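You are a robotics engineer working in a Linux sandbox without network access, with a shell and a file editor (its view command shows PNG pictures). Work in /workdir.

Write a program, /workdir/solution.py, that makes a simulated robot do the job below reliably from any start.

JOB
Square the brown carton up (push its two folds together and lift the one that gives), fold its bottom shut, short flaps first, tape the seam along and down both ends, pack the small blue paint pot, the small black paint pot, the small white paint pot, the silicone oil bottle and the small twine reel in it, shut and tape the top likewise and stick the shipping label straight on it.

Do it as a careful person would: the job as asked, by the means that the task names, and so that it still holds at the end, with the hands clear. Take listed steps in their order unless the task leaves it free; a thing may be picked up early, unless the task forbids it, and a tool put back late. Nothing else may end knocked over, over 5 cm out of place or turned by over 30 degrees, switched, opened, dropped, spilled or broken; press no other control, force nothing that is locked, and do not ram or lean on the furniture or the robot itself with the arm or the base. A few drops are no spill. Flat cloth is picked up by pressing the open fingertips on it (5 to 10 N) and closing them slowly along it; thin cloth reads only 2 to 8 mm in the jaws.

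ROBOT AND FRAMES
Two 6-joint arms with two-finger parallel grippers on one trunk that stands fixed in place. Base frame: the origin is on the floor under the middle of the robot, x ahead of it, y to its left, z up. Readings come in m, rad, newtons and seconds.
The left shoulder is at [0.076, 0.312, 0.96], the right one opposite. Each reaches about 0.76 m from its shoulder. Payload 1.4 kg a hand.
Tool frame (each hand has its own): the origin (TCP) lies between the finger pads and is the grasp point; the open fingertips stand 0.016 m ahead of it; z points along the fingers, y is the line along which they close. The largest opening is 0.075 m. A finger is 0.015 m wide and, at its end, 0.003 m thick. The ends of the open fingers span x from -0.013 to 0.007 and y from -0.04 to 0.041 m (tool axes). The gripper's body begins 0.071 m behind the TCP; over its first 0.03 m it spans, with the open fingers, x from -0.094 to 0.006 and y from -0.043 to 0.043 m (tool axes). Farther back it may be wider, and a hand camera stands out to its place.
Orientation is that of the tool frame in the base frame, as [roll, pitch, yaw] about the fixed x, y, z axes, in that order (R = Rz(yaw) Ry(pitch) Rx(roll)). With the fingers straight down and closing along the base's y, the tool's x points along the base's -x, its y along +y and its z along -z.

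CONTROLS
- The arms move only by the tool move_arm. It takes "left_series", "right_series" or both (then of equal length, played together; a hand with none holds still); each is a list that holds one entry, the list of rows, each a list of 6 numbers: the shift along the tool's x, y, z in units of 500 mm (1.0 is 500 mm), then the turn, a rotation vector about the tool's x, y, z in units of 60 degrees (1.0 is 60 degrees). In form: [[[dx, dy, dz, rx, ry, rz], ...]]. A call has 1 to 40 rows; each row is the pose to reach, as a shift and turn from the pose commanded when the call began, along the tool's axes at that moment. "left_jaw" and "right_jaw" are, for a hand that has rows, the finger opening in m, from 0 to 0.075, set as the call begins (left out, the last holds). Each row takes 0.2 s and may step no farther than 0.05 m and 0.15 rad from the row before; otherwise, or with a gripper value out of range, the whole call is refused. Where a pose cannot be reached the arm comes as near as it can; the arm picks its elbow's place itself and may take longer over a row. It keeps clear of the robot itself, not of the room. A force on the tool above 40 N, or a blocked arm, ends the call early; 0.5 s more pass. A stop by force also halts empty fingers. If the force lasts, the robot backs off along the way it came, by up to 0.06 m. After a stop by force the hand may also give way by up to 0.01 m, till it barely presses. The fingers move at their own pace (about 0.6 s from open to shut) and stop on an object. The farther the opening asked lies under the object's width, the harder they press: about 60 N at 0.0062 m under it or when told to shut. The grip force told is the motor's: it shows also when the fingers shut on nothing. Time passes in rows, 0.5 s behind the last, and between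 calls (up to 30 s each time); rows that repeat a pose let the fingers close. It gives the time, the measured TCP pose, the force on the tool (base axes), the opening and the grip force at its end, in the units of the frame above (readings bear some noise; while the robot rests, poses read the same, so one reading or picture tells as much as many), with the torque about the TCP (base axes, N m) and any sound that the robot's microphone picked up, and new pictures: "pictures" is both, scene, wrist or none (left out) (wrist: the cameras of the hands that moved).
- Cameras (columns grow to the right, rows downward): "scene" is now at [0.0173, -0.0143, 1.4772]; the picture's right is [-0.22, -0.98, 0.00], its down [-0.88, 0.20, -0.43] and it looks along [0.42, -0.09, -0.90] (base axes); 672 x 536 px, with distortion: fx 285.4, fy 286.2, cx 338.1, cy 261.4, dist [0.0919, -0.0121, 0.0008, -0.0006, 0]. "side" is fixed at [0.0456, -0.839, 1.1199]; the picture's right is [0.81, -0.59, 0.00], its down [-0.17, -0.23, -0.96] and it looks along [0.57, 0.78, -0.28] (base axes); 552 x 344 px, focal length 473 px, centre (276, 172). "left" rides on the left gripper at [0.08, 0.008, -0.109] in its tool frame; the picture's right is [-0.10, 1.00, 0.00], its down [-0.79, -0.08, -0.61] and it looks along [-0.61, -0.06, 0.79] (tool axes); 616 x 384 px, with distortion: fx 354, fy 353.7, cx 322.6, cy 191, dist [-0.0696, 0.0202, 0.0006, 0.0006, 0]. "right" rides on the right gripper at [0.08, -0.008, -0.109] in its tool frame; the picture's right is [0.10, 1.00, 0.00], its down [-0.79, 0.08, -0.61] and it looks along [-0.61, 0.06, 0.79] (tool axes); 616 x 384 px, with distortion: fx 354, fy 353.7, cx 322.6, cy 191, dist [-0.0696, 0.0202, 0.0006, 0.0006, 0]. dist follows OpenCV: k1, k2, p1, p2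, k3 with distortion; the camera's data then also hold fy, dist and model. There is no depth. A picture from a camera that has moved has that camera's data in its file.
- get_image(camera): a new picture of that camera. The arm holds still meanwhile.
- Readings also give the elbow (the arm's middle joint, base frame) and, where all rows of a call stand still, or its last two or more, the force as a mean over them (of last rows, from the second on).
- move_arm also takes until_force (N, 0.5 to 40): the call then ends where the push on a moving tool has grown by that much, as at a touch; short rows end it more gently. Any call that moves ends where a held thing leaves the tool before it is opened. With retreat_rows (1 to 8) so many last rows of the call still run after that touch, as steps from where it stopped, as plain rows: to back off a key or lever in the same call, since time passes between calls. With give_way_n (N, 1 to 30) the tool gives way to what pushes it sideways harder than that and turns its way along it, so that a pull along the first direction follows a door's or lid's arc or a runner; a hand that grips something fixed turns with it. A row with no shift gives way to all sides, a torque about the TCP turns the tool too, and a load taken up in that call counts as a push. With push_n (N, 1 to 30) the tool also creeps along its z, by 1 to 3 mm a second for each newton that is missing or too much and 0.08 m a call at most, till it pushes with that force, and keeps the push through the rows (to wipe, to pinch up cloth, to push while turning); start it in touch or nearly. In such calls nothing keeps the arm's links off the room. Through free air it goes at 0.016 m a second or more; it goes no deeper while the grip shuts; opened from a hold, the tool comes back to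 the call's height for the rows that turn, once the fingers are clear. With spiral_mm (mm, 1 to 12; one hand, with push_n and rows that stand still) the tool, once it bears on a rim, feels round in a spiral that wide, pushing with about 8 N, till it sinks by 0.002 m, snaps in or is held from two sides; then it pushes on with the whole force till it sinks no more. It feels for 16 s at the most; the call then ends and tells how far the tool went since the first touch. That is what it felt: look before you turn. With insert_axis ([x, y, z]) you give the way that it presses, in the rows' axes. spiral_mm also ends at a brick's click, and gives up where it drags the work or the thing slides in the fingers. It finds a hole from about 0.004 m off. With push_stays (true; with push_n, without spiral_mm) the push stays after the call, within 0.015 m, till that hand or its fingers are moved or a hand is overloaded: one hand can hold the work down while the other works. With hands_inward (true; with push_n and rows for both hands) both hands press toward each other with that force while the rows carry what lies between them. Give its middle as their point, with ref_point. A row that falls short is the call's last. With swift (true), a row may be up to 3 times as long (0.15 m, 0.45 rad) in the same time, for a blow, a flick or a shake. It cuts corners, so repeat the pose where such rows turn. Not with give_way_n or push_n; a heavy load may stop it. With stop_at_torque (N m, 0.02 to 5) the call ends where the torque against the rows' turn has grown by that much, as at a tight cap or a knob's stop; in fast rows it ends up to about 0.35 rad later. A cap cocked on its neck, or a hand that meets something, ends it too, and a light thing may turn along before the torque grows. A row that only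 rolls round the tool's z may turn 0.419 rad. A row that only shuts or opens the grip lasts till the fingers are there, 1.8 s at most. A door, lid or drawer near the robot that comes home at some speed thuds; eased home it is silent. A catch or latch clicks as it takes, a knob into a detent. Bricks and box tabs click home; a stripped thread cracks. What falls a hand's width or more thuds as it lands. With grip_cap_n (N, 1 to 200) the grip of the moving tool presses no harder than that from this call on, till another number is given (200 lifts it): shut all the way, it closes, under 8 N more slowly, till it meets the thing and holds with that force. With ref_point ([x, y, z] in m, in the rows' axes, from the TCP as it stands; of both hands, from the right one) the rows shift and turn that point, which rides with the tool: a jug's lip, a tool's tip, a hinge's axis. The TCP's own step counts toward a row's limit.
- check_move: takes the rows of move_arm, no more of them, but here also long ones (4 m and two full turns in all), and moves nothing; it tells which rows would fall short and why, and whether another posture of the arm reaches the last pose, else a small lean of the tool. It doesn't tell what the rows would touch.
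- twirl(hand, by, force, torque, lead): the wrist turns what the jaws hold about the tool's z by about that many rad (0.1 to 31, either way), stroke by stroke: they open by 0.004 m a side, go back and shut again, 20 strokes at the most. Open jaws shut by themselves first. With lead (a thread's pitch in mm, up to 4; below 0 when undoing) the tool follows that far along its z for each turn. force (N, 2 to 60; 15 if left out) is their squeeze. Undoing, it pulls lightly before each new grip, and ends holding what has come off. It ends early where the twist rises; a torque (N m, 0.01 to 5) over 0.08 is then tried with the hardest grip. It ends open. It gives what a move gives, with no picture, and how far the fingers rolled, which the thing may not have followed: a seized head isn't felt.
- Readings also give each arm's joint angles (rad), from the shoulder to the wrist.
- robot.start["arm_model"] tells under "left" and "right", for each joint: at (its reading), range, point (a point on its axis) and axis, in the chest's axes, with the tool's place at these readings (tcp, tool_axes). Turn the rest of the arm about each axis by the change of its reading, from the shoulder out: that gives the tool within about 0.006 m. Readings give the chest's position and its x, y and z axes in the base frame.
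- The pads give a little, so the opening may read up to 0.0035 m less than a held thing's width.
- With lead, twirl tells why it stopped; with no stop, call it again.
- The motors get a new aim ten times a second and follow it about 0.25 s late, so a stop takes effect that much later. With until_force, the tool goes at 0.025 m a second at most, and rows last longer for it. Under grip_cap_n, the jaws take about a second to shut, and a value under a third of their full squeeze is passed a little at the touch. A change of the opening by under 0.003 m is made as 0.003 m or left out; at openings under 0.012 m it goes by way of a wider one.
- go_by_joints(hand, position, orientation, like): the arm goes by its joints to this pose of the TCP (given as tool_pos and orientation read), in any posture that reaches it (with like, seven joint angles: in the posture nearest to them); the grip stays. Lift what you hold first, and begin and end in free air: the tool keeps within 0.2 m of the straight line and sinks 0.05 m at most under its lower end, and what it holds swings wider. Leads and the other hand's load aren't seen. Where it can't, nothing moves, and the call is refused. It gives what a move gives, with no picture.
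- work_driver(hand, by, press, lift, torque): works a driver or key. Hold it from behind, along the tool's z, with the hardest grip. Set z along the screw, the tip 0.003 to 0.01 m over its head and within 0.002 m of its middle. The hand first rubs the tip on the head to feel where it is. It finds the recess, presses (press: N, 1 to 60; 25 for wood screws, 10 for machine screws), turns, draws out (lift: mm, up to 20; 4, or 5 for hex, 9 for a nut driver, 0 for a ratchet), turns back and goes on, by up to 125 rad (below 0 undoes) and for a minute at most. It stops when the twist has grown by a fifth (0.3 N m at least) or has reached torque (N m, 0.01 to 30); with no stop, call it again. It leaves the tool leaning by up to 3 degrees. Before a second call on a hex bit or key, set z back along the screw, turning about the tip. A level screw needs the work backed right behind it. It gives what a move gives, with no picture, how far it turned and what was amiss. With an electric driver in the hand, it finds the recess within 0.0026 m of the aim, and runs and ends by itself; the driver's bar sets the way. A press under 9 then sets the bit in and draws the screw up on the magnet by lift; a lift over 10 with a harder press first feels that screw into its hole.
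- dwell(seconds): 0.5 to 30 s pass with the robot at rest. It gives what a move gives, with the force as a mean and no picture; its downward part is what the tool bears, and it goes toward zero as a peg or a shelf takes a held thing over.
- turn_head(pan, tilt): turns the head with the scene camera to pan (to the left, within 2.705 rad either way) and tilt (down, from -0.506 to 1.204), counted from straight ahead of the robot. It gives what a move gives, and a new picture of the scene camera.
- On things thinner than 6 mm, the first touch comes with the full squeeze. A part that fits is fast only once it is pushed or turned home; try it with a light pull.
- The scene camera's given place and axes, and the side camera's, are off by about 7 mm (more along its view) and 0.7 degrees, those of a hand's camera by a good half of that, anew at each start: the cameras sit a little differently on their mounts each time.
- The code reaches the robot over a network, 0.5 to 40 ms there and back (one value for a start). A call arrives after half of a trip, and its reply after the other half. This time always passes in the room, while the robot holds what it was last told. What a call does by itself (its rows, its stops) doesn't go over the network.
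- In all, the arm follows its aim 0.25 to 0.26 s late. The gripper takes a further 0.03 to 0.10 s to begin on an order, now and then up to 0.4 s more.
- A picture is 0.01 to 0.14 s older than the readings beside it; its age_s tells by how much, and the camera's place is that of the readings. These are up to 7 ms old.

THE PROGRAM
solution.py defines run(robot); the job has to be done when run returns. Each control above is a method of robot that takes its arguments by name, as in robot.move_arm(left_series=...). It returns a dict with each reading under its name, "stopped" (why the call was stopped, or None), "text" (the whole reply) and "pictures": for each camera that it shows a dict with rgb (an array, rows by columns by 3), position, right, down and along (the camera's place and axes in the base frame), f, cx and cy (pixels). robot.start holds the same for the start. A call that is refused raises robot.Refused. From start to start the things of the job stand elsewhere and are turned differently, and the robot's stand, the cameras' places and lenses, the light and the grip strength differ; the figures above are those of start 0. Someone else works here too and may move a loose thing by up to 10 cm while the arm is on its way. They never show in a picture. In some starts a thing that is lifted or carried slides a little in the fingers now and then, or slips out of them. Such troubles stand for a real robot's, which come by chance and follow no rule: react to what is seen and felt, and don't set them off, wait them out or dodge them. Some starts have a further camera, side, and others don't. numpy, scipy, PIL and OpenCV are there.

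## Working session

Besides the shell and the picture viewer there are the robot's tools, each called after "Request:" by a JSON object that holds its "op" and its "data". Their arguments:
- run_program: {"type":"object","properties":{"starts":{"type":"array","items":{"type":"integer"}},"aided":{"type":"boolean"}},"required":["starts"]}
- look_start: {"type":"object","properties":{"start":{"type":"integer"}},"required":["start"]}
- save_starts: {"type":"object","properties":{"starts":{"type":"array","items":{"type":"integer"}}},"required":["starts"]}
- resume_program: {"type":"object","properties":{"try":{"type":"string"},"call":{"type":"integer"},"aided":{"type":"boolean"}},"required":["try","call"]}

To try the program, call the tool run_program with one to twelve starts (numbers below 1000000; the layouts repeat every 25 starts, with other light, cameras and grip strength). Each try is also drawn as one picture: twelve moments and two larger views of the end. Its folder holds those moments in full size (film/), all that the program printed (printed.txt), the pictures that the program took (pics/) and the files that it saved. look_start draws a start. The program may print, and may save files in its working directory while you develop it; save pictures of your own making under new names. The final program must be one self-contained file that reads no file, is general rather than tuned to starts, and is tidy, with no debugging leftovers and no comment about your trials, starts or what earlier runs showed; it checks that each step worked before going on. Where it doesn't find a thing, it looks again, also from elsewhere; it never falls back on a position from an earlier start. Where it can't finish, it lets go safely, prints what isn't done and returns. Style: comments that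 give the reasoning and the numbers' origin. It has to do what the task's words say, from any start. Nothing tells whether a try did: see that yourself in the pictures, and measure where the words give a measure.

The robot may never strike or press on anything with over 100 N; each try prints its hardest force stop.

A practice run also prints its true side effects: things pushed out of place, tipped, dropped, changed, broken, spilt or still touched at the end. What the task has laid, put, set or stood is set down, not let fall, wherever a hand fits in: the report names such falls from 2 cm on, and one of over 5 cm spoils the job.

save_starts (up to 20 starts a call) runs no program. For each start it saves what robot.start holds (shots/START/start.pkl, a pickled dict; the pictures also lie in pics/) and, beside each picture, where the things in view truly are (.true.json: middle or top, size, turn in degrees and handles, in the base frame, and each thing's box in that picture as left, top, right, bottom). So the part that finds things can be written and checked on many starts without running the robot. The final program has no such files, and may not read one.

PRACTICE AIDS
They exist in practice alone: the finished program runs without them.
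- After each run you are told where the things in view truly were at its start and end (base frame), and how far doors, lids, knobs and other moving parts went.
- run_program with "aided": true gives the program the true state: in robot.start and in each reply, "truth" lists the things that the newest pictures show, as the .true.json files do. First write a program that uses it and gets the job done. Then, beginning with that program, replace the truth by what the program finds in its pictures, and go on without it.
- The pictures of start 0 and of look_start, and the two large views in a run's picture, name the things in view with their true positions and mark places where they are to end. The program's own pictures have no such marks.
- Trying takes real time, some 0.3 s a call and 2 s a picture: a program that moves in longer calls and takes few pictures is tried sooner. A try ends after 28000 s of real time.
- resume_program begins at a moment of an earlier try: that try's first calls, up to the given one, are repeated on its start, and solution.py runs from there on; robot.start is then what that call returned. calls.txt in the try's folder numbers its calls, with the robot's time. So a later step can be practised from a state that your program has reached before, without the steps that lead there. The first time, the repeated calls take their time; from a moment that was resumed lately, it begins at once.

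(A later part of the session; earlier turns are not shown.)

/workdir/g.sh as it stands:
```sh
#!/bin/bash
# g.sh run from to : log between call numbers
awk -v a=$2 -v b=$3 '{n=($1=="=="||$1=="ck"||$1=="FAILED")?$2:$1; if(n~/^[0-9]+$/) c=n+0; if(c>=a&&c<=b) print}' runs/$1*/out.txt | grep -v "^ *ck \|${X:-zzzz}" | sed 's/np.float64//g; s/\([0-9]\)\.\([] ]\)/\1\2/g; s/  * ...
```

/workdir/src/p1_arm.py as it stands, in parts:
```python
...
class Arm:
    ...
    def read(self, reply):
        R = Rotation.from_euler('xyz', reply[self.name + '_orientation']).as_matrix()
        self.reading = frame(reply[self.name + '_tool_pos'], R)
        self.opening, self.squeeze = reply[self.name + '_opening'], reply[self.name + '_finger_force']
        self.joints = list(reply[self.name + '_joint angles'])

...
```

View /workdir/v/m.png

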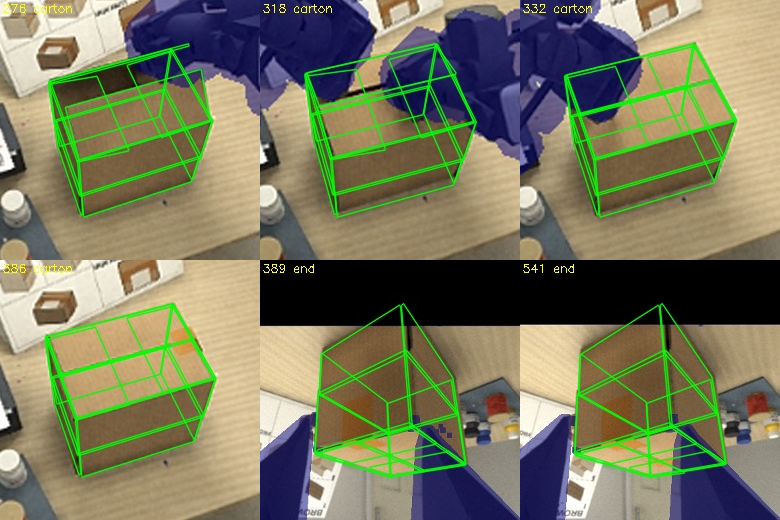

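```bash
cd /workdir && cat rl.py | head -40; cat rl2.py | head -40; python rl2.py 120 2>&1 | cut -c1-220 | head -70
```

```text
import sys,re,glob
for f in [g for p in sys.argv[1:] for g in sorted(glob.glob(f'runs/{p}*/out.txt'))]:
    L=open(f).read().split('\n')
    for i,l in enumerate(L):
        if ' held [' in l:
            s=' '.join(L[i:i+22]); s=s.split('covered')[0]+'covered'+(s.split('covered')[1][:5] if 'covered' in s else '')
            st=re.findall(r'\((-?\d) (-?\d+) (-?\d+) (-?\d+)(r*)\)',s); top=[x for x in st if x[0]=='-1']; wall=[x for x in st if x[0]=='1']
            F=re.search(r'laid.*?F(\[.*?\])',s)
            print(f[5:16],l.split()[0],re.sub(r'\s+',' ',L[i-1])[:36].replace('.',''),re.sub(r'\s+',' ',re.search(r'\] (\[.*?\] [\d.]+)',l)[1]),'wall',wall[0][2] if wall else '','top',' '.join(x[3]+x[4] for x in top),'y0',top[0][2] if top else '',F and re.sub(r'[ .]+',' ',F[1]),s[-12:] if 'covered' in s else '')
import sys,re,glob
for f in [g for p in sys.argv[1:] for g in sorted(glob.glob(f'runs/{p}*/out.txt'))]:
    L=open(f).read().split('\n')
    for i,l in enumerate(L):
        if ' held [' in l:
            s=' '.join(L[i:i+22]); c=s.split('covered')[1][:5] if 'covered' in s else ''; s=s.split('covered')[0]
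            st=re.findall(r'\((-?\d) (-?\d+) (-?\d+) (-?\d+)(r*)\)',s); k=[n for n,x in enumerate(st) if x[0]=='-1']; z=[n for n,x in enumerate(st) if x[0]=='0']
            if k and c: print(f[5:16],l.split()[0],' '.join(('|' if n in(z[0],k[0],k[0]+2) else '')+','.join(x[1:4])+x[4] for n,x in enumerate(st) if z[0]-1<=n<k[0]+6),c)
120_start26 408 1,-124,-5 |2,-123,-1 8,-125,17 -1,-118,19 1,-100,29 |2,-102,18r 5,-105,21 |4,-104,22 2,-81,22r -1,-61,22r -1,-43,23r  1.0 
120_start26 500 1,-124,-7 |5,-123,1 5,-123,15 -2,-119,23 2,-103,29 2,-97,28 |1,-100,18r 5,-102,21 |2,-98,21 1,-85,21r -1,-64,22r -2,-42,22r  1.0 
120_start26 940 3,-127,-10 |3,-124,-7 1,-126,10 0,-123,25 4,-107,32 -2,-97,26 |-1,-98,17r 4,-99,20 |-1,-94,19r -2,-84,20 -2,-67,20r -4,-47,19r  1.0 
120_start26 1047 2,-128,-11r |1,-124,-8 3,-126,12 1,-125,23 4,-106,32 -5,-98,23 |0,-99,17r 4,-101,20 |0,-95,20 -1,-86,20r -1,-67,20r -1,-49,20r  1.0 
120_start27 334 2,-124,-11r |3,-121,-7 5,-125,13 0,-120,23 5,-107,35 -3,-94,26 |-1,-94,18r 2,-97,20 |-1,-91,20 -2,-81,20r -3,-62,20r -3,-50,20r  1.0 
120_start27 427 0,-122,-11r |4,-119,-5 7,-124,18 -4,-117,20 0,-101,30 -1,-94,28 |-1,-95,18r 2,-97,20 |0,-92,20r 0,-80,20 -1,-61,20r -1,-43,20r  1.0 
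120_start27 844 0,-124,-9 |0,-122,-9 5,-125,14 0,-121,23 3,-102,32 0,-95,29 |3,-96,18r 7,-99,20 |-2,-90,20r -2,-81,20 -2,-66,20r -4,-46,20r  1.0 
120_start27 936 1,-126,-11r |1,-123,-7 2,-128,13 1,-122,25 4,-104,32 |1,-104,20r 6,-107,22 |2,-102,23 -5,-70,23r -5,-66,22 -3,-51,22r  1.0 
120_start28 314 2,-130,-11 |1,-127,-6 1,-128,13 -1,-128,25 -3,-109,25 -2,-102,26 |-11,-102,9 -6,-102,12 |-2,-100,12 -1,-89,12 3,-69,12r 5,-51,13r  1.0 
120_start28 406 1,-128,-10 |3,-124,-6 3,-126,15 0,-126,25 -3,-106,26 |-9,-106,11 -5,-107,13 |-3,-105,14 -2,-76,14r 0,-69,14 3,-53,14r  1.0 
120_start28 802 0,-131,-10 |0,-127,-9 5,-132,16 0,-128,23 4,-111,32 -2,-101,26 |-4,-101,13r -1,-102,15 |1,-100,15 1,-87,15r 0,-72,16r -1,-53,16r  1.0 
120_start28 906 1,-132,-11 |0,-129,-9 4,-131,15 1,-128,24 3,-111,31 -1,-102,28 |-7,-100,12r -3,-100,14 |-1,-99,14 0,-87,14r 1,-74,14r 0,-57,14r  0.98
120_start34 377 0,-131,-11 |1,-130,-6 6,-131,17 -3,-129,23 2,-109,33 |-9,-104,12r -3,-105,14 |0,-100,15 2,-87,15r 2,-71,16r 1,-52,16r  1.0 
120_start34 469 1,-133,-10 |0,-131,-6 4,-133,16 -1,-129,24 0,-110,27 |-8,-107,11r -4,-107,14 |0,-100,14 1,-88,15r 1,-73,15r 0,-52,15r  1.0 
120_start34 955 0,-134,-9 |-1,-131,-8 4,-136,17 -2,-132,22 5,-113,33 -3,-104,26 |-4,-102,13r 0,-102,15 |-1,-99,15r -1,-89,16 -1,-75,16r -1,-55,16r  1.0 
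120_start34 1060 1,-132,-9 |-1,-131,-8 3,-131,14 1,-131,25 2,-108,30 |-8,-104,13 -3,-104,15r |-1,-100,15 0,-87,15r 0,-73,15r 1,-53,15r  0.99
120_start35 293 6,-130,-3r |9,-126,5 -14,-130,-3 1,-132,27 3,-110,28 2,-103,27 |-5,-104,10 -2,-103,13 |1,-100,14 1,-88,14r 0,-70,14 5,-49,14r  0.99
120_start35 506 2,-133,-11 |4,-132,-5 5,-132,15 0,-128,23 3,-113,31 -1,-104,26 |-5,-104,11r -1,-106,14 |1,-102,14 3,-90,15r 3,-72,15r 2,-51,15r  0.99
120_start44 365 4,-133,-5 |4,-129,-3r -1,-133,12 -1,-133,25 3,-112,29 2,-104,27 |-8,-99,8 -6,-101,10 |-2,-96,10 1,-83,11r 1,-66,11r 0,-52,11  1.0 
120_start44 458 2,-132,-10 |1,-129,-7 3,-133,16 -1,-127,22 1,-113,29 0,-105,28 |-6,-100,14r -1,-101,16 |0,-99,16r 1,-89,16 0,-71,16r -3,-52,16r  1.0 
120_start45 426 0,-126,-12 |-1,-126,-10 8,-127,10 2,-123,19 2,-103,23 |-1,-100,16 3,-100,18 |4,-97,19 0,-78,19 -1,-64,19 -2,-53,20  0.23
120_start45 519 1,-134,-11 |0,-131,-6 6,-134,17 -6,-131,21 -3,-112,26 -3,-105,28 |-7,-104,9r -4,-103,12 |0,-100,12 3,-89,13r 1,-72,13 3,-55,13r  1.0 
120_start45 624 2,-133,-10 |2,-129,-6 5,-133,15 -3,-130,22 2,-115,28 2,-106,29 |-11,-103,11r -4,-101,14 |0,-93,14r 2,-78,14r 3,-62,15r 1,-51,15  1.0 
120_start53 333 2,-135,-11 |2,-132,-6 4,-133,15 -1,-132,22 2,-114,29 3,-107,29 |-10,-103,10 -5,-104,12 |-3,-101,12 0,-91,13r 0,-78,13 1,-59,13r  1.0 
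120_start53 439 2,-135,-9 |5,-133,2r -5,-131,8 1,-133,27 0,-114,28 -3,-107,26 |-9,-105,9 -5,-106,11 |-1,-102,12r 1,-92,12 2,-75,13r 2,-57,13r  1.0 
120_start53 811 2,-135,-12 |2,-132,-9 1,-134,12 3,-131,24 1,-113,26 |-6,-111,7 -2,-111,11 |4,-105,11r 5,-92,12 4,-73,12r 2,-55,12r  0.9 
120_start53 904 3,-136,-11 |6,-135,-3 -3,-134,7 4,-132,26 4,-113,29 |-9,-109,7r -4,-110,10 |2,-105,11 3,-92,12r 2,-75,12r 1,-60,12r  1.0 
120_start59 386 0,-127,-7 |3,-130,-4 5,-130,15 -1,-120,25 2,-105,26 |0,-102,18r 5,-103,21 |2,-98,21 1,-82,22 1,-64,22 0,-44,22  0.02
120_start59 466 2,-129,-4 |1,-127,-1 4,-129,18 -3,-125,23 1,-109,29 -1,-101,27 |-7,-99,14r 0,-100,16 |2,-98,17 3,-84,17r 3,-71,17r 0,-50,18r  1.0 
120_start61 294 1,-128,-12 |2,-130,-8 6,-130,16 -1,-123,24 -1,-104,23 |2,-103,14r 6,-103,18 |7,-102,18 3,-85,19r 2,-68,19 2,-49,19r  1.0 
120_start61 386 3,-129,-12 |5,-129,-5 3,-128,14 2,-127,22 1,-108,25 2,-102,25 |-1,-100,12r 2,-100,16 |4,-99,17 5,-88,18r 4,-69,18r 1,-43,18r  1.0 
120_start61 772 3,-128,-12 |1,-125,-9 2,-128,12 0,-125,24 5,-106,31 -2,-98,24 |1,-97,15r 6,-96,18 |3,-93,18 3,-86,18r 3,-68,19r 3,-49,19r  0.51
120_start61 848 2,-129,-11 |1,-127,-9 6,-130,14 0,-124,21 6,-109,31 -3,-102,22 |1,-100,14r 5,-99,17 |4,-96,18 2,-83,18r 1,-71,18r 1,-52,19r  0.97
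120_start61 942 -1,-131,-8 |0,-130,-5 7,-130,15 -2,-127,20 1,-107,25 |-1,-103,13r 5,-102,17 |4,-100,17 4,-88,18r 2,-69,18 3,-49,18r  1.0 
120_start70 347 -2,-126,-11 |0,-126,-9 7,-128,13 2,-124,20 3,-102,24 |-2,-100,16 2,-99,18 |3,-99,19 4,-79,19r 2,-64,19 1,-44,19  0.23
120_start70 422 -1,-127,-6 |1,-127,-4 7,-129,15 -2,-123,19 0,-105,23 |0,-102,16r 6,-102,19 |5,-98,20 2,-81,20 1,-66,20 -1,-46,21  0.23
120_start70 498 -1,-125,-5r |0,-124,-4 8,-128,20 -4,-121,22 0,-101,24 |9,-101,23r 13,-101,27 |0,-92,27 0,-84,27 -1,-64,27 -3,-40,27  0.37
```

```bash
cd /workdir && grep -n "ROLLER\|ROLL \|GUN_" src/p3_things.py | head -20; sed -n '/^def gun/,/^def /p' src/p3_things.py | head -50; cat src/dev.py | sed -n 1,109p | cut -c1-200
```

```text
65:GUN_HEIGHT, GUN_WEIGHT, GUN_MIDDLE = 0.029, 3.7, np.array([0.115, 0.012, 0])
66:ROLL, ROLLER, ROLLER_RADIUS = np.array([0.13, 0.027, 0]), np.array([0.234, -0.032, 0]), 0.012
67:GUN_BALLS = np.array([(-0.04, 0, 0, 0.025), (0, 0, 0, 0.025), (0.04, 0, 0, 0.025), (*ROLL, 0.058),
70:             (np.r_[drum(0.012, -0.026, 0.026, ROLLER), drum(0.012, -0.026, 0.026, [0.18, 0, 0])], None),
import sys,os,glob,pickle,traceback,time as _time
np.set_printoptions(precision=3,suppress=True,linewidth=220)
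class D: n=0; truth={}; new={}; job=None; t=0; k=0; reply={}; pic=0
_call=Rig.call
def call(self,control,**a):
    D.n+=1; r=_call(self,control,**a); D.t=r.get('time',D.t); D.reply=r
    if control in('get_image','turn_head'): D.new={t['name']:t for t in r.get('truth') or []}; D.truth.update(D.new)
    for k in r:
        if k.startswith(('left hand','right hand')): print('    SHORT',D.n,k,str(r[k])[:200])
    if r.get('heard') and not set(str(r['heard']).replace(',',' ').split())<= {'rip'} and VERBOSE: print('    heard',D.n,r['heard'])
    return r
Rig.call=call
def overlay(p,parts,out=200,zoom=1.5):
    uv=p.project(np.concatenate([a for a,_ in parts])).clip(-200,900); u,v=(uv.min(0)+uv.max(0))/2; k=out/max(np.ptp(uv,axis=0).max()*zoom,50)
    A=np.array([[k,0,out/2-k*u],[0,k,out/2-k*v]]); rgb=p.rgb[:,:,::-1].copy(); rgb[p.hidden]=rgb[p.hidden]//2+np.uint8([60,0,0]); im=cv2.warpAffine(rgb,A,(out,out),flags=cv2.INTER_CUBIC)
    for P,c in parts: cv2.polylines(im,[cv2.convexHull(((p.project(P)*k+A[:,2]).clip(-4000,4000)*16).astype(np.int32))],1,(0,255,0) if c else (255,0,255),1,16,4)
    return im
def keep(p,parts,tag):
    D.k+=1; im=overlay(p,parts,260); cv2.putText(im,f'{D.n} {tag}',(2,12),0,0.4,(0,255,255)); cv2.imwrite(f'o{D.n:04d}_{D.k:03d}.jpg',im)
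def flaps():
    return ' '.join(f"{n.split()[2][0]}{n.split()[3][0]}={v['now']:.0f}" for n,v in sorted(D.new.items(),key=lambda x:x[0].split()[::-1]) if 'now' in v and abs(v['now'])>1 and n.split()[2:]not in(['ba
def check(what,seen,p,model):
    M=seen.pose; e=''; t=D.new
    try:
        if 'carton' in what:
            c=D.job.carton
            if c is None: v=t['brown carton']; e=((M[:2,3]-v['centre'][:2])*1000).round(),round(wrapped(yaw_of(M)-v['yaw']-90,180))
            else:
                P={n.split()[2]:np.array(v['pivot']) for n,v in t.items() if n.endswith('flap')}; a,b=('left','right') if 'left' in P and 'right' in P else ('front','back'); e=((M[:3,3]-(P[a]+P[b])/2)
        elif 'gun' in what: v=t['red tape gun']; e=((M[:3,3]-v['handles'][0])*1000).round(),round(wrapped(yaw_of(M)-v['yaw'],180))
        elif 'label' in what: v=t['shipping label']; e=((M[:3,3]-v['centre'])*1000).round(),round(wrapped(yaw_of(M)-v['yaw']-90,180))
        else: v=[x for n,x in t.items() if what in n][0]; e=((M[:2,3]-v['centre'][:2])*1000).round(),v['tilt']
    except (KeyError,IndexError): pass
    print(f'   {D.n} {"see" if seen.clear else "SURE" if seen.sure else "UNSURE"} {what}',M[:2,3],round(yaw_of(M)),*([seen.shape.round()] if len(seen.shape) else []),f'{seen.share:.2f} {seen.score:.2f
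    keep(p,model(M,*seen.shape),what)
    if not seen.clear or KEEP: p.layers={}; pickle.dump((p.__dict__,what,M,seen.shape,t),open(f'see{D.n:04d}_{D.k:03d}.pkl','wb'))
def check_held(x,share,pics,G,G0):
    v=D.truth.get('red tape gun'); print(f'   {D.n} held',(x[:3]*1000).round(),np.degrees(x[3:]).round(1),round(share,2),'roller moved',((app(G,ROLLER)-app(G0,ROLLER))*1000).round(),v and ('e',((G[:3,
    for p in pics: keep(p,gun(G),'held')
def trace(tag,C,look=True):
    if not VERBOSE: return
    j=D.job; s=''
    for a in j.rig.arms:
        if apart(a.pose,PARKED[a.name])>0.1: s+=f' {a.name[0]} {(app(inv(C)@a.pose,TIP)*1000).round()} o{a.opening*1000:.0f} F{np.round(D.reply.get(a.name+"_ft_force",ZERO))}'
    if look and VERBOSE>1:
        try: j.rig.call('get_image',camera='side')
        except Trouble: j.rig.call('get_image',camera='scene')
        s+=' '+flaps(); v=D.new.get('brown carton')
        if v and not('pack' in D.name or 'label' in D.name): s+=f" c{np.round(v['centre'],3)} t{v.get('tilt')}" 
    for n,v in D.new.items():
        if VERBOSE>1 and look and ('label' in n and 'label' in D.name or D.name[9:] in n and 'pack' in D.name): s+=f" {n[-3:]} {(app(inv(C),v['centre'])*1000).round()} t{v.get('tilt')} y{round(wrapped
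    print(f'    {D.n} {tag}{s}')
def pack_(o):
    if isinstance(o,Item): return ('Item',ITEMS.index(o))
    if isinstance(o,(Rig,Eye,Arm)): return ('skip',)
    if isinstance(o,dict): return ('dict',[(pack_(k),pack_(v)) for k,v in o.items()])
    if isinstance(o,list): return ('list',[pack_(v) for v in o])
    if type(o).__name__ in('Standing','Load'): return ('obj',type(o).__name__,pack_(o.__dict__))
    return ('v',o)
def unpack_(o):
    if o[0]=='Item': return ITEMS[o[1]]
    if o[0]=='dict': return {unpack_(k):unpack_(v) for k,v in o[1] if v[0]!='skip'}
    if o[0]=='list': return [unpack_(v) for v in o[1]]
    if o[0]=='obj': x=object.__new__(globals()[o[1]]); x.__dict__.update(unpack_(o[2])); return x
    return o[1]
def parts_(j): return [j,j.left,j.right,j.eye]
def save_ck(j):
    pickle.dump(dict(t=D.t,n=D.n,i=D.i,name=D.name,tool=list(j.right.reading[:3,3])+list(j.left.reading[:3,3]),state=[pack_(o.__dict__) for o in parts_(j)]),open(f'ck{D.n:04d}.pkl','wb'))
_place=Job.place_carton
def place_carton(self,*a):
    if getattr(D,'name',0): save_ck(self); print('   ck',D.n)
    return _place(self,*a)
Job.place_carton=place_carton
def run(robot):
    sys.stdout=open('out.txt','w',buffering=1); t=robot.start['time']; first=0; t0=_time.time()
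    if t>0:
        for f in sorted(glob.glob('/workdir/runs/*/ck*.pkl'))[::-1]:
            c=pickle.load(open(f,'rb'))
            if abs(c['t']-t)<0.3 and np.allclose(c['tool'],robot.start['right_tool_pos']+robot.start['left_tool_pos'],atol=0.0005): break
        else: print('NO CHECKPOINT'); return
        robot.start=dict(robot.start,pictures=pickle.load(open('/workdir/shots/0/start.pkl','rb'))['pictures'])
    j=D.job=Job(robot)
    if t>0:
        for o,s in zip(parts_(j),c['state']): o.__dict__.update(unpack_(s))
        names=[n for n,_ in j.steps()]; first=names.index(c['name']) if c['name'] in names else c['i']; D.n=c['n']; D.t=t; print('resumed',f)
    for i,(name,step) in enumerate(j.steps()):
        if i<first: continue
        print(f'== {D.n} t{D.t:.0f} ({_time.time()-t0:.0f}s) {name}')
        D.i,D.name=i,name
        if i: save_ck(j)
        if STOP and name in STOP: break
        try:
            if not j.attempt(name,step): print('GAVE UP'); break
        except Exception: print(traceback.format_exc()); break
    else: print(f'== {D.n} t{D.t:.0f} ({_time.time()-t0:.0f}s) DONE')
_send=Rig.send
def send(self,rows,jaw,options):
    r=_send(self,rows,jaw,options)
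    for a,Q in rows.items():
        T=Posture(a.side,Q[-1]).tools[0]; d=apart(T,a.reading); e=Q[-1]-angles_for(a.side,a.reading)[0]
        if d>0.1 or r and 'blocked' in r: print(f'    DEV {D.n} {a.name} {d*1000:.0f}mm {np.degrees(np.linalg.norm(turn_between(T,a.reading))):.0f}deg',e.round(2),len(Q),'STOP' if r else '')
    return r
Rig.send=send
def trace_gun(tag):
    if VERBOSE<2: return
    j=D.job; j.rig.call('get_image',camera='scene'); v=D.new.get('red tape gun')
    if not v: j.rig.call('get_image',camera='right'); v=D.new.get('red tape gun')
    if v:
        G=inv(j.right.pose@inv(j.grip)); a,b=app(G,v['handles'][0]),app(G,v['centre']); print('   gun',D.n,tag,(a*1000).round(),(b*1000).round(),'droop',round(np.degrees(np.arctan2(a[2]-b[2],0.093)),1
```

```bash
cd /workdir && cat > rl3.py <<'E'
import sys,re,glob
for f in [g for p in sys.argv[1:] for g in sorted(glob.glob(f'runs/{p}*/out.txt'))]:
    L=open(f).read().split('\n')
    for i,l in enumerate(L):
        if ' held [' in l:
            s=' '.join(L[i:i+22]); c=s.split('covered')[1][:5] if 'covered' in s else 'X'; s=s.split('covered')[0]
            st=re.findall(r'\((-?\d) (-?\d+) (-?\d+) (-?\d+)(r*)\)',s); top=[x for x in st if x[0]=='-1']; wall=[x for x in st if x[0]=='1']
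            n=[float(x) for x in re.findall(r'-?\d+\.?\d*',l.split("'e'")[1])] if "'e'" in l else [0]*6
            d=[float(x) for x in re.findall(r'-?\d+\.?\d*',L[i-1])]; h=[float(x) for x in re.findall(r'-?\d+\.?\d*',l)]
            print(f[5:16],l.split()[0],'droop %5.1f'%(d[1]+h[5]),'arm',*[int(x) for x in d[3:6]],'slide',*[int(x) for x in h[1:4]],'rot',h[4],h[6],h[7],'tilt e',int(n[3]-n[0]),int(n[4]-n[1]),'e',*[int(x) for x in n[3:6]],'wall',wall[2][2] if len(wall)>2 else '','z',*[x[3] for x in top[2::3]],'x',*[x[1] for x in top[:2]],c,sep=' ')
E
python rl3.py 120
```

```text
120_start26 334 droop   2.1 arm 3 4 0 slide 0 0 4 rot 0.0 0.2 0.74 tilt e -1 -2 e -10 -12 -1 wall -124 z 14 21 22 23 23 x 2 6 X
120_start26 408 droop   2.9 arm 0 5 1 slide 0 0 3 rot 0.0 0.3 0.74 tilt e 1 -3 e -8 -12 -1 wall -125 z 22 23 23 23 x 2 5  1.0 
120_start26 500 droop   2.6 arm 2 5 1 slide 0 0 4 rot 0.0 0.3 0.79 tilt e 0 -3 e -9 -12 -1 wall -125 z 21 22 22 22 x 1 5  1.0 
120_start26 940 droop   2.5 arm 2 1 0 slide 0 0 3 rot 0.0 -0.0 0.8 tilt e -1 -1 e -9 -10 -2 wall -127 z 19 19 20 20 x -1 4  1.0 
120_start26 1047 droop   2.4 arm 0 2 0 slide -1 0 2 rot -0.1 0.0 0.7 tilt e -1 -2 e -7 -11 0 wall -128 z 20 20 20 20 x 0 4  1.0 
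120_start27 334 droop   3.9 arm -9 -4 1 slide -1 0 0 rot -0.0 0.3 0.74 tilt e 2 0 e -4 -2 0 wall -127 z 20 20 20 20 x -1 2  1.0 
120_start27 427 droop   4.2 arm -8 -3 0 slide -2 0 0 rot 0.0 0.2 0.72 tilt e -1 -2 e -5 -4 -1 wall -125 z 20 20 20 21 x -1 2  1.0 
120_start27 844 droop   1.7 arm -3 2 3 slide -1 1 2 rot 0.0 0.6 0.71 tilt e -4 -2 e -10 -6 -3 wall -126 z 20 20 19 19 x 3 7  1.0 
120_start27 936 droop   4.0 arm -9 -1 3 slide -1 0 0 rot -0.1 0.3 0.75 tilt e 1 -1 e -4 -4 0 wall -128 z 23 22 22 22 x 1 6  1.0 
120_start28 314 droop   1.2 arm 3 -9 -1 slide 0 0 2 rot -0.1 -0.5 0.69 tilt e -3 -1 e 1 0 -10 wall -131 z 12 13 15 16 x -11 -6  1.0 
120_start28 406 droop   2.0 arm -1 -6 1 slide -1 0 1 rot -0.0 -0.3 0.66 tilt e -3 0 e 1 -1 -8 wall -129 z 14 14 16 17 x -9 -5  1.0 
120_start28 802 droop   2.1 arm -3 -7 2 slide -1 0 1 rot 0.1 0.0 0.73 tilt e -1 0 e 2 2 -7 wall -132 z 15 16 16 18 x -4 -1  1.0 
120_start28 906 droop   2.2 arm 0 -9 1 slide 0 0 1 rot 0.0 -0.2 0.73 tilt e -2 0 e 1 2 -8 wall -132 z 14 14 15 16 x -7 -3  0.98
120_start34 377 droop  -2.5 arm 6 -6 -1 slide 0 0 3 rot 0.0 0.2 0.61 tilt e -5 -3 e 6 3 -6 wall -132 z 15 16 17 18 x -9 -3  1.0 
120_start34 469 droop  -3.4 arm 10 -9 -1 slide 0 0 0 rot 0.0 0.3 0.66 tilt e -10 -1 e 6 4 -7 wall -134 z 14 15 16 18 x -8 -4  1.0 
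120_start34 955 droop  -2.9 arm 10 -5 1 slide -1 0 2 rot 0.1 0.6 0.66 tilt e -9 -2 e 4 4 -7 wall -135 z 15 16 16 17 x -4 0  1.0 
120_start34 1060 droop   1.9 arm 2 -5 0 slide 0 0 2 rot 0.0 0.3 0.68 tilt e -2 -1 e 8 4 -6 wall -133 z 15 15 16 17 x -8 -3  0.99
120_start35 293 droop  -2.8 arm 13 -12 0 slide 1 0 1 rot 0.0 0.0 0.54 tilt e -10 -2 e -1 3 -10 wall -134 z 14 14 17 19 x -5 -2  0.99
120_start35 385 droop  -2.5 arm 12 -12 0 slide 0 0 1 rot 0.1 -0.3 0.53 tilt e -9 -2 e 1 4 -11 wall -135 z 12 15 x -6 -1 X
120_start35 441 droop  -2.2 arm 12 -10 1 slide 2 0 2 rot 0.0 -0.0 0.55 tilt e -9 -2 e -1 3 -10 wall -134 z 12 15 14 15 17 19 x -6 -1 X
120_start35 506 droop  -2.1 arm 12 -10 1 slide 0 0 2 rot 0.1 0.0 0.53 tilt e -8 -2 e -1 3 -10 wall -134 z 14 15 17 19 x -5 -1  0.99
120_start44 365 droop  -2.7 arm 4 -11 1 slide -1 0 0 rot 0.0 0.3 0.62 tilt e -10 -1 e -4 -2 -11 wall -136 z 10 11 12 13 x -8 -6  1.0 
120_start44 458 droop   1.7 arm -3 -11 0 slide 0 0 1 rot 0.0 0.3 0.69 tilt e -2 0 e 1 -2 -9 wall -135 z 16 16 17 18 x -6 -1  1.0 
120_start45 426 droop   5.9 arm -7 -8 4 slide -6 0 -3 rot -0.2 0.3 0.6 tilt e 3 -1 e 24 8 -9 wall -127 z 19 20 20 21 x -1 3  0.23
120_start45 519 droop   1.7 arm 10 -14 1 slide -2 0 3 rot -0.0 0.2 0.75 tilt e -7 0 e 16 11 -12 wall -135 z 12 13 16 17 x -7 -4  1.0 
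120_start45 624 droop  -2.6 arm 11 -13 2 slide -2 0 1 rot -0.0 0.1 0.64 tilt e -9 0 e 17 11 -12 wall -135 z 14 15 17 18 x -11 -4  1.0 
120_start53 333 droop   1.0 arm 3 -14 2 slide -1 0 1 rot 0.0 0.1 0.64 tilt e -4 1 e 2 5 -12 wall -137 z 12 13 14 16 x -10 -5  1.0 
120_start53 439 droop   0.5 arm 7 -13 2 slide 0 0 2 rot 0.0 0.0 0.74 tilt e -4 0 e 0 4 -12 wall -136 z 12 13 14 15 x -9 -5  1.0 
120_start53 811 droop   0.7 arm 8 -11 1 slide -1 0 2 rot -0.1 0.1 0.71 tilt e -5 0 e -3 2 -12 wall -135 z 11 12 14 14 x -6 -2  0.9 
120_start53 904 droop  -2.7 arm 13 -12 1 slide -2 0 0 rot 0.0 -0.1 0.73 tilt e -10 0 e -5 3 -13 wall -136 z 11 12 13 14 x -9 -4  1.0 
120_start59 386 droop   4.4 arm -6 -1 4 slide -5 0 -4 rot -0.3 0.4 0.67 tilt e 4 -2 e 13 4 -6 wall -128 z 21 22 22 23 x 0 5  0.02
120_start59 466 droop   2.1 arm 0 -3 1 slide 0 0 2 rot 0.0 0.4 0.72 tilt e 0 -3 e 11 5 -4 wall -131 z 17 18 18 19 x -7 0  1.0 
120_start59 564 droop   2.1 arm 0 -3 1 slide 0 0 3 rot 0.0 0.2 0.75 tilt e 0 -1 e 11 6 -5 wall  z x X
120_start61 294 droop   2.2 arm 2 0 1 slide 0 0 1 rot 0.1 -0.0 0.73 tilt e -1 -2 e 14 -3 -6 wall -129 z 18 19 20 20 x 2 6  1.0 
120_start61 386 droop  -1.8 arm 8 -1 0 slide 0 0 0 rot 0.1 0.0 0.56 tilt e -8 -1 e 12 -2 -7 wall -130 z 17 18 19 19 x -1 2  1.0 
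120_start61 772 droop   2.4 arm 2 0 1 slide 0 0 2 rot 0.1 -0.1 0.72 tilt e 0 -2 e 14 -3 -7 wall -128 z 18 19 20 19 x 1 6  0.51
120_start61 848 droop  -2.8 arm 11 -3 1 slide 0 -1 -1 rot 0.1 -0.4 0.64 tilt e -10 -2 e 10 -3 -8 wall -130 z 18 19 19 19 x 1 5  0.97
120_start61 942 droop  -4.2 arm 12 -4 0 slide -1 0 -1 rot 0.0 -0.3 0.64 tilt e -11 -1 e 10 -2 -9 wall -131 z 17 18 19 18 x -1 5  1.0 
120_start70 347 droop   5.3 arm -7 -5 4 slide -5 0 -2 rot -0.2 0.1 0.52 tilt e 3 -2 e 21 8 -8 wall -127 z 19 19 21 22 x -2 2  0.23
120_start70 422 droop   5.8 arm -6 -5 5 slide -6 0 -3 rot -0.2 0.2 0.65 tilt e 5 -1 e 20 9 -10 wall -129 z 20 21 22 22 x 0 6  0.23
120_start70 498 droop   5.5 arm -9 -3 0 slide 2 0 0 rot -0.1 -0.1 0.55 tilt e 5 0 e 20 10 1 wall -126 z 27 27 27 28 x 9 13  0.37
```

```bash
cd /workdir && W=700 ./g.sh 120_start26 318 356; echo; W=900 ./g.sh 120_start35 362 398; echo;  W=1100 ./g.sh 120_start35 425 463
```

```text
 319 C [0.464 -0.248] -4 [88 90 90 90 90] 0.80 0.79 1.3 e [-5 -8] bb=90 fb=90 lb=98 rb=97 ft=9 lw=88
 320 see tape gun [0.286 -0.748] 10 0.99 0.85 1.2 e 
 322 see tape gun [0.275 -0.751] 10 0.86 0.80 0.4 e [-17 -11 0] 0 
 droop [0 0 0] arm [3 4 0]
 334 held [0 0 4] [0 2.1 0.2] 0.74 roller moved [3 -1 1] ('e', array([-9., -10., -1]), array([-10., -12., -1]))
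(1 -7 -122 -59) (1 -2 -123 -56) (1 -1 -124 -56) (1 3 -123 -43r) (1 5 -123 -33) (1 4 -123 -21) (1 3 -123 -18) (1 2 -122 -13r) (1 2 -122 -7) (0 5 -119 -1) (0 7 -121 16) (0 -2 -119 21) (0 -2 -98 26) (-1 2 -102 17r) (-1 6 -105 20) 352 corner l [3 73 189] o44 F[-1 2 12] r [18 -129 383] o22 F[1 -1 6]
(-1 -8 -114 14) heard 354 snap
(-1 -93 -115 -65) Could not tape the first half of the bottom seam: the roller has lost the carton.
FAILED 354 ['tape_half:2034', 'run:1555', 'move:1523']

 363 C [0.444 -0.221] 0 [88 90 90 87 90] 1.00 0.84 0.6 e [-3 1] bb=90 fb=90 lb=98 rb=95 lw=88
 369 held 38 l [0 71 186] o44 F[-1 3 10]
 370 C [0.444 -0.221] 0 [88 90 90 90 90] 1.00 0.81 0.7 e [-3 1] bb=90 fb=90 lb=98 rb=95
 371 UNSURE tape gun [0.224 -0.773] 10 0.79 0.71 5.1 e 
 371 see tape gun [0.234 -0.793] 20 0.98 0.88 0.9 e 
 373 see tape gun [0.231 -0.792] 19 0.77 0.73 0.4 e [3 -2 0] 0 
 droop [0 -4 0] arm [12 -12 -0]
 385 held [0 -0 1] [0.1 1.5 -0.3] 0.53 roller moved [-9 1 1] ('e', array([10., 6., -11]), array([1., 4., -11]))
(1 -1 -132 -55) (1 -1 -135 -55r) (1 -1 -135 -55) (1 -3 -135 -47) (1 1 -135 -32r) (1 1 -134 -21r) (1 2 -134 -15) (1 3 -134 -13) (1 1 -72 7r) Could not tape the second half of the bottom seam: the roller has lost the carton.
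FAILED 397 ['tape_half:2032', 'climb:1537', 'move:1523']
 heard 404 snap

 425 held 38 l [-1 71 185] o44 F[-1 2 10]
 426 C [0.445 -0.22] 0 [88 90 90 90 90] 0.96 0.80 0.7 e [-3 2] bb=90 fb=90 lb=98 rb=94
 427 UNSURE tape gun [0.227 -0.773] 10 0.81 0.76 5.2 e 
 427 see tape gun [0.234 -0.787] 16 0.98 0.87 1.0 e 
 429 see tape gun [0.231 -0.786] 16 0.81 0.76 0.3 e [3 -2 0] 1 
 droop [0 -4 0] arm [12 -10 1]
 441 held [2 0 2] [0 1.8 -0] 0.55 roller moved [-8 -0 3] ('e', array([8., 5., -10]), array([-1., 3., -10]))
(1 0 -131 -53) (1 -1 -134 -56r) (1 -2 -134 -56) (1 -3 -134 -48) (1 2 -134 -31r) (1 3 -134 -22r) (1 2 -134 -17) (1 2 -133 -12) (0 7 -130 0) (0 0 -133 10) (0 1 -132 24) (0 1 -110 28) (-1 -6 -109 11r) (-1 -1 -116 12) 458 corner l [-1 71 185] o44 F[-0 1 12] r [7 -127 372] o22 F[-0 -2 5]
(-1 1 -117 12) (-1 2 -119 13) (-1 3 -121 14) (-1 3 -122 15) Could not tape the second half of the bottom seam: the roller has lost the carton.
FAILED 462 ['tape_half:2034', 'run:1555', 'move:1523']
 heard 469 snap
```

```bash
cd /workdir && for s in 27 34 61 26 28 53; do echo "# $s"; awk '/stick the label on$/{f=1} f' runs/120_start$s/out.txt | grep "label\| at \|peeled\|on feeder" | grep -v "^Could\|^FAILED\|^==" | sed 's/np.float64//g; s/  */ /g' | cut -c1-150 | head -20; done; sed -n '/^def feeder/,/^def /p;/^def label/,/^def /p' src/p3_things.py; grep -n "LABEL" src/p3_things.py
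```

```text
# 27
 981 see label [ 0.628 -0.073] 2 0.62 0.58 1.3 e [-8. -5. 0.] 0 
 983 UNSURE label [ 0.627 -0.073] 2 0.54 0.53 1.7 e [-9. -5. 0.] 0 
 983 UNSURE label [ 0.627 -0.076] 1 0.54 0.54 1.7 e [-9. -8. 0.] -1 
 986 see label [ 0.628 -0.073] 2 0.62 0.58 1.3 e [-8. -5. 0.] 0 
 992 at l [-50. -7. 11.] o29 F[-8. 1. 2.]
 994 peeled l [-132. -4. 85.] o0 F[ 2. -2. -1.]
 on feeder 1.0
 1017 see label [ 0.628 -0.073] 2 0.63 0.59 1.2 e [-8. -5. 0.] 0 
 1019 UNSURE label [ 0.627 -0.074] 2 0.52 0.54 1.8 e [-9. -6. 0.] 0 
 1019 UNSURE label [ 0.627 -0.075] 2 0.52 0.54 1.8 e [-9. -7. 0.] 0 
 1023 see label [ 0.628 -0.074] 2 0.61 0.59 1.3 e [-8. -6. 0.] 0 
 1029 at l [-41. -5. 13.] o30 F[-2. 1. 2.]
 1031 peeled l [-132. -5. 85.] o0 F[ 1. -1. -1.]
 on feeder 1.0
 1043 see label [ 0.628 -0.073] 2 0.61 0.59 1.2 e [-9. -5. 0.] 0 
 1045 see label [ 0.627 -0.073] 2 0.56 0.55 1.7 e [-10. -5. 0.] 0 
 1050 at l [-37. -6. 14.] o30 F[-0. -1. 1.]
 1052 peeled l [-130. -3. 84.] o0 F[ 1. -1. -1.]
 on feeder 1.0
 1064 see label [ 0.628 -0.073] 2 0.63 0.58 1.3 e [-9. -5. 0.] 0 
# 34
 1105 see label [ 0.608 -0.02 ] -3 0.67 0.61 1.3 e [4. 6. 0.] 1 
 1107 see label [ 0.607 -0.021] -4 0.61 0.59 1.7 e [3. 5. 0.] 0 
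 1112 at l [-44. -6. 16.] o29 F[-2. 1. 2.]
 1114 peeled l [-131. -3. 86.] o0 F[ 1. -0. -1.]
 on feeder 1.0
 1126 see label [ 0.608 -0.021] -4 0.65 0.61 1.3 e [4. 5. 0.] 0 
 1128 see label [ 0.607 -0.021] -4 0.59 0.58 1.8 e [3. 5. 0.] 0 
 1133 at l [-42. -3. 9.] o30 F[-2. 1. 1.]
 1135 peeled l [-132. -2. 87.] o0 F[ 0. -0. -0.]
 on feeder 0.0
 1164 see label [ 0.444 -0.223] 92 1.00 0.95 1.1 e [ 4. 4. -0.] 1 
 label [ 0. -3.] 1.7
# 61
 988 see label [0.621 0.055] -5 0.70 0.63 1.2 e [15. -1. 0.] 1 
 990 see label [0.619 0.055] -5 0.64 0.62 1.5 e [13. -1. 0.] 1 
 995 at l [-43. -5. 15.] o30 F[-1. -0. 2.]
 997 peeled l [-133. -5. 88.] o0 F[ 0. -1. -1.]
 on feeder 1.0
 1009 see label [0.62 0.055] -5 0.70 0.63 1.2 e [14. -1. 0.] 1 
 1011 see label [0.619 0.055] -5 0.65 0.62 1.5 e [13. -1. 0.] 1 
 1016 at l [-41. -3. 9.] o30 F[-1. 1. -0.]
 1018 peeled l [-132. -4. 87.] o0 F[ 0. -1. -0.]
 on feeder 0.0
 1047 see label [ 0.426 -0.219] 86 1.00 0.96 1.0 e [13. 1. -0.] 0 
 label [ 2. -1.] -0.1
# 26
 1093 see label [0.638 0.095] -9 0.74 0.65 1.2 e [ -8. -11. 0.] 1 
 1095 see label [0.638 0.095] -9 0.72 0.62 1.4 e [ -8. -11. 0.] 1 
 1100 at l [-44. -3. 8.] o32 F[0. 0. 1.]
 1102 peeled l [-132. -2. 85.] o0 F[ 2. -1. -0.]
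 on feeder 0.0
 1131 see label [ 0.454 -0.232] 90 1.00 0.79 1.1 e [-7. -7. -1.] 0 
 label [ -8. -10.] -0.1
# 28
 953 see label [ 0.534 -0.026] -9 0.68 0.63 1.1 e [-1. -3. 0.] 0 
 955 see label [ 0.532 -0.026] -9 0.66 0.64 1.2 e [-3. -3. 0.] 0 
 960 at l [-46. -3. 10.] o29 F[-0. 1. 1.]
 962 peeled l [-130. -4. 87.] o0 F[ 0. -1. -0.]
 on feeder 0.0
 991 see label [ 0.442 -0.241] 92 1.00 0.96 0.9 e [-4. 1. -0.] 0 
 label [-8. -5.] 0.3
# 53
 950 see label [ 0.531 -0.019] -9 0.64 0.59 1.1 e [-4. 4. 0.] 0 
 952 see label [ 0.532 -0.018] -9 0.61 0.58 1.4 e [-3. 5. 0.] 0 
 957 at l [-46. -3. 9.] o30 F[-1. 1. 0.]
 959 peeled l [-132. -3. 89.] o0 F[ 1. -1. -1.]
 on feeder 0.0
 988 see label [ 0.42 -0.23] 88 1.00 0.94 1.1 e [-5. 3. -0.] 0 
 label [-6. 5.] 0.3
74:LABEL_HEIGHT, LABEL = 0.075, cuboid((-0.057, 0.057), (-0.038, 0.038), (0, 0.0001))
75:FEEDER = cuboid((-0.028, 0.084), (-0.06, 0.06), (-LABEL_HEIGHT, -0.001))
76:label = rigid([(LABEL, 'white')])
77:feeder = rigid([(FEEDER, 'black'), (LABEL, 'white')])
```

```bash
cd /workdir && W=200 ./g.sh 120_start42 55 160 | head -70
```

```text
 56 see tape gun [0.322 -0.752] 11 0.98 0.84 1.2 e 
 rest [0.32 -0.75] 10 flat [0.46 -0.225] -10 ((-80, 36, -90), array([0.189, 0.015])) ((62, 45, 90), array([0.638, 0.019])) home [0.463 -0.225]
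== 56 t113 (101s) square the carton up
 57 C [0.51 -0.237] 3 [2] 1.00 0.95 0.6 e [-14 -5] 0 
 58 C [0.51 -0.237] 3 [2] 0.99 0.95 0.6 e [-14 -5] 0 
 60 C [0.51 -0.237] 3 [2] 0.99 0.71 0.6 e [-14 -5] 0 lw=2
 67 C [0.464 -0.235] -13 [2] 0.96 0.93 0.8 e [-14 -5] 1 
 leans (-70, 42, -90) -0.02 [0.449 0.014] 62 45 90 [0.694 0.016]
 68 C [0.465 -0.235] -14 [2] 0.97 0.93 0.8 e [-13 -5] 0 
 71 C [0.465 -0.236] -14 [2] 0.97 0.93 0.7 e [-13 -6] 0 lw=2
 75 F4 a0 l [-3 105 0] o0 F[3 3 1] r [3 -273 6] o8 F[-2 -10 4]
 76 F12 a0 l [-5 106 -2] o0 F[-0 14 4] r [4 -274 3] o8 F[-4 -15 3]
 77 F12 a12 l [-5 107 -2] o0 F[2 13 4] r [8 -270 34] o7 F[-3 -15 1]
 78 F6 a20 l [-5 107 -1] o0 F[2 7 4] r [7 -264 49] o8 F[-1 -10 1]
 79 F2 a40 l [-5 109 -0] o0 F[-0 3 3] r [12 -235 99] o8 F[0 -6 2]
 82 85 l [-4 110 -1] o0 F[1 2 2] r [3 -116 157] o8 F[4 -3 6]
 83 top l [-4 110 -1] o0 F[1 2 4] r [3 -105 157] o8 F[0 -1 7]
 85 free r [3 -105 157] o8 F[1 -0 8]
 86 over r [-10 -14 115] o8 F[-4 -3 11]
 87 back r [-8 -92 138] o8 F[0 0 -1]
 88 off r [-2 -113 224] o8 F[-0 0 -0]
 90 C [0.456 -0.24] -14 [79] 0.96 0.91 0.7 e [-7 -5] 0 
== 90 t179 (160s) stand it up
 tilt 46 [-0.026 0.024]
 91 C [0.456 -0.24] -14 [79] 0.95 0.91 0.7 e [-7 -5] 0 
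 93 C [0.452 -0.239] -14 [79] 0.91 0.65 1.1 e [-11 -4] 0 lw=80
 99 tip 18 r [-31 -30 226] o3 F[-1 0 -1]
 100 tip 36 r [-30 -23 260] o3 F[-3 0 -1]
 101 tip 45 r [-30 -6 278] o3 F[-2 -1 -1]
 103 up r [171 -6 223] o20 F[-3 -0 -0]
 105 out r [171 -7 290] o60 F[1 -0 1]
 107 UNSURE carton [0.518 -0.221] 7 [80 0 3 3 3] 0.14 0.54 8.9 e 
 107 C [0.551 -0.209] 1 [78 0 1 -4 -1] 0.93 0.92 1.1 e 
== 107 t212 (187s) fold the bottom flaps
 108 C [0.55 -0.21] 1 [76 0 0 -5 -1] 0.93 0.92 1.1 e 
 109 C [0.55 -0.21] 1 [76 0 0 -6 -1] 0.93 0.92 1.0 e 
 112 C [0.55 -0.21] 1 [76 0 1 -6 -0] 0.92 0.91 0.8 e [-12 -2] bb=-9 lw=74
 115 wrung l [9 92 156] o0 F[2 -1 -1] r [9 -87 156] o0 F[2 -2 -0]
 119 UNSURE carton [0.462 -0.237] 7 [76 0 -0 -5 -0] 0.29 0.56 3.2 e 
 119 C [0.472 -0.226] 51 [61 2 1 -9 0] 0.90 0.83 1.2 e 
 120 C [0.472 -0.226] 51 [60 2 -0 -9 0] 0.89 0.83 1.2 e 
 123 C [0.472 -0.227] 50 [60 2 -0 -9 -0] 0.91 0.75 1.1 e [-11 -5] bb=-9 lw=59
 126 wrung l [16 82 169] o0 F[-2 1 1] r [-2 -91 155] o0 F[2 -1 -0]
 136 UNSURE carton [0.464 -0.223] 1 [58 2 -0 -9 1] 0.34 0.53 4.7 e 
 136 C [0.428 -0.22] 50 [60 3 -0 -10 1] 0.88 0.81 1.1 e 
 137 C [0.429 -0.22] 50 [60 3 0 -10 2] 0.87 0.81 1.1 e 
 140 C [0.429 -0.22] 50 [60 3 0 -10 1] 0.87 0.77 1.1 e [-9 -6] bb=-9 rb=1 lw=59
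 143 wrung l [15 80 172] o0 F[-1 1 1] r [-5 -89 156] o0 F[2 -0 -0]
 153 UNSURE carton [0.46 -0.225] 7 [60 3 0 -10 1] 0.05 0.11 7.3 e 
 153 UNSURE carton [0.324 -0.277] 79 [57 4 0 -10 1] 0.17 0.46 1.5 e 
 154 UNSURE carton [0.325 -0.277] 79 [57 4 0 -10 1] 0.20 0.46 1.5 e 
 156 UNSURE carton [0.321 -0.251] 77 [60 3 0 -8 4] 0.25 0.54 2.6 e 
 158 UNSURE carton [0.33 -0.26] 80 [58 3 0 -10 1] 0.21 0.43 2.5 e 
Could not fold the bottom flaps: the carton is not to be seen.
FAILED 158 ['fold_flaps:1949', 'place_carton:2535', 'place_carton:2303', 'locate_carton:1266', 'track:1238', 'find:1227']
```

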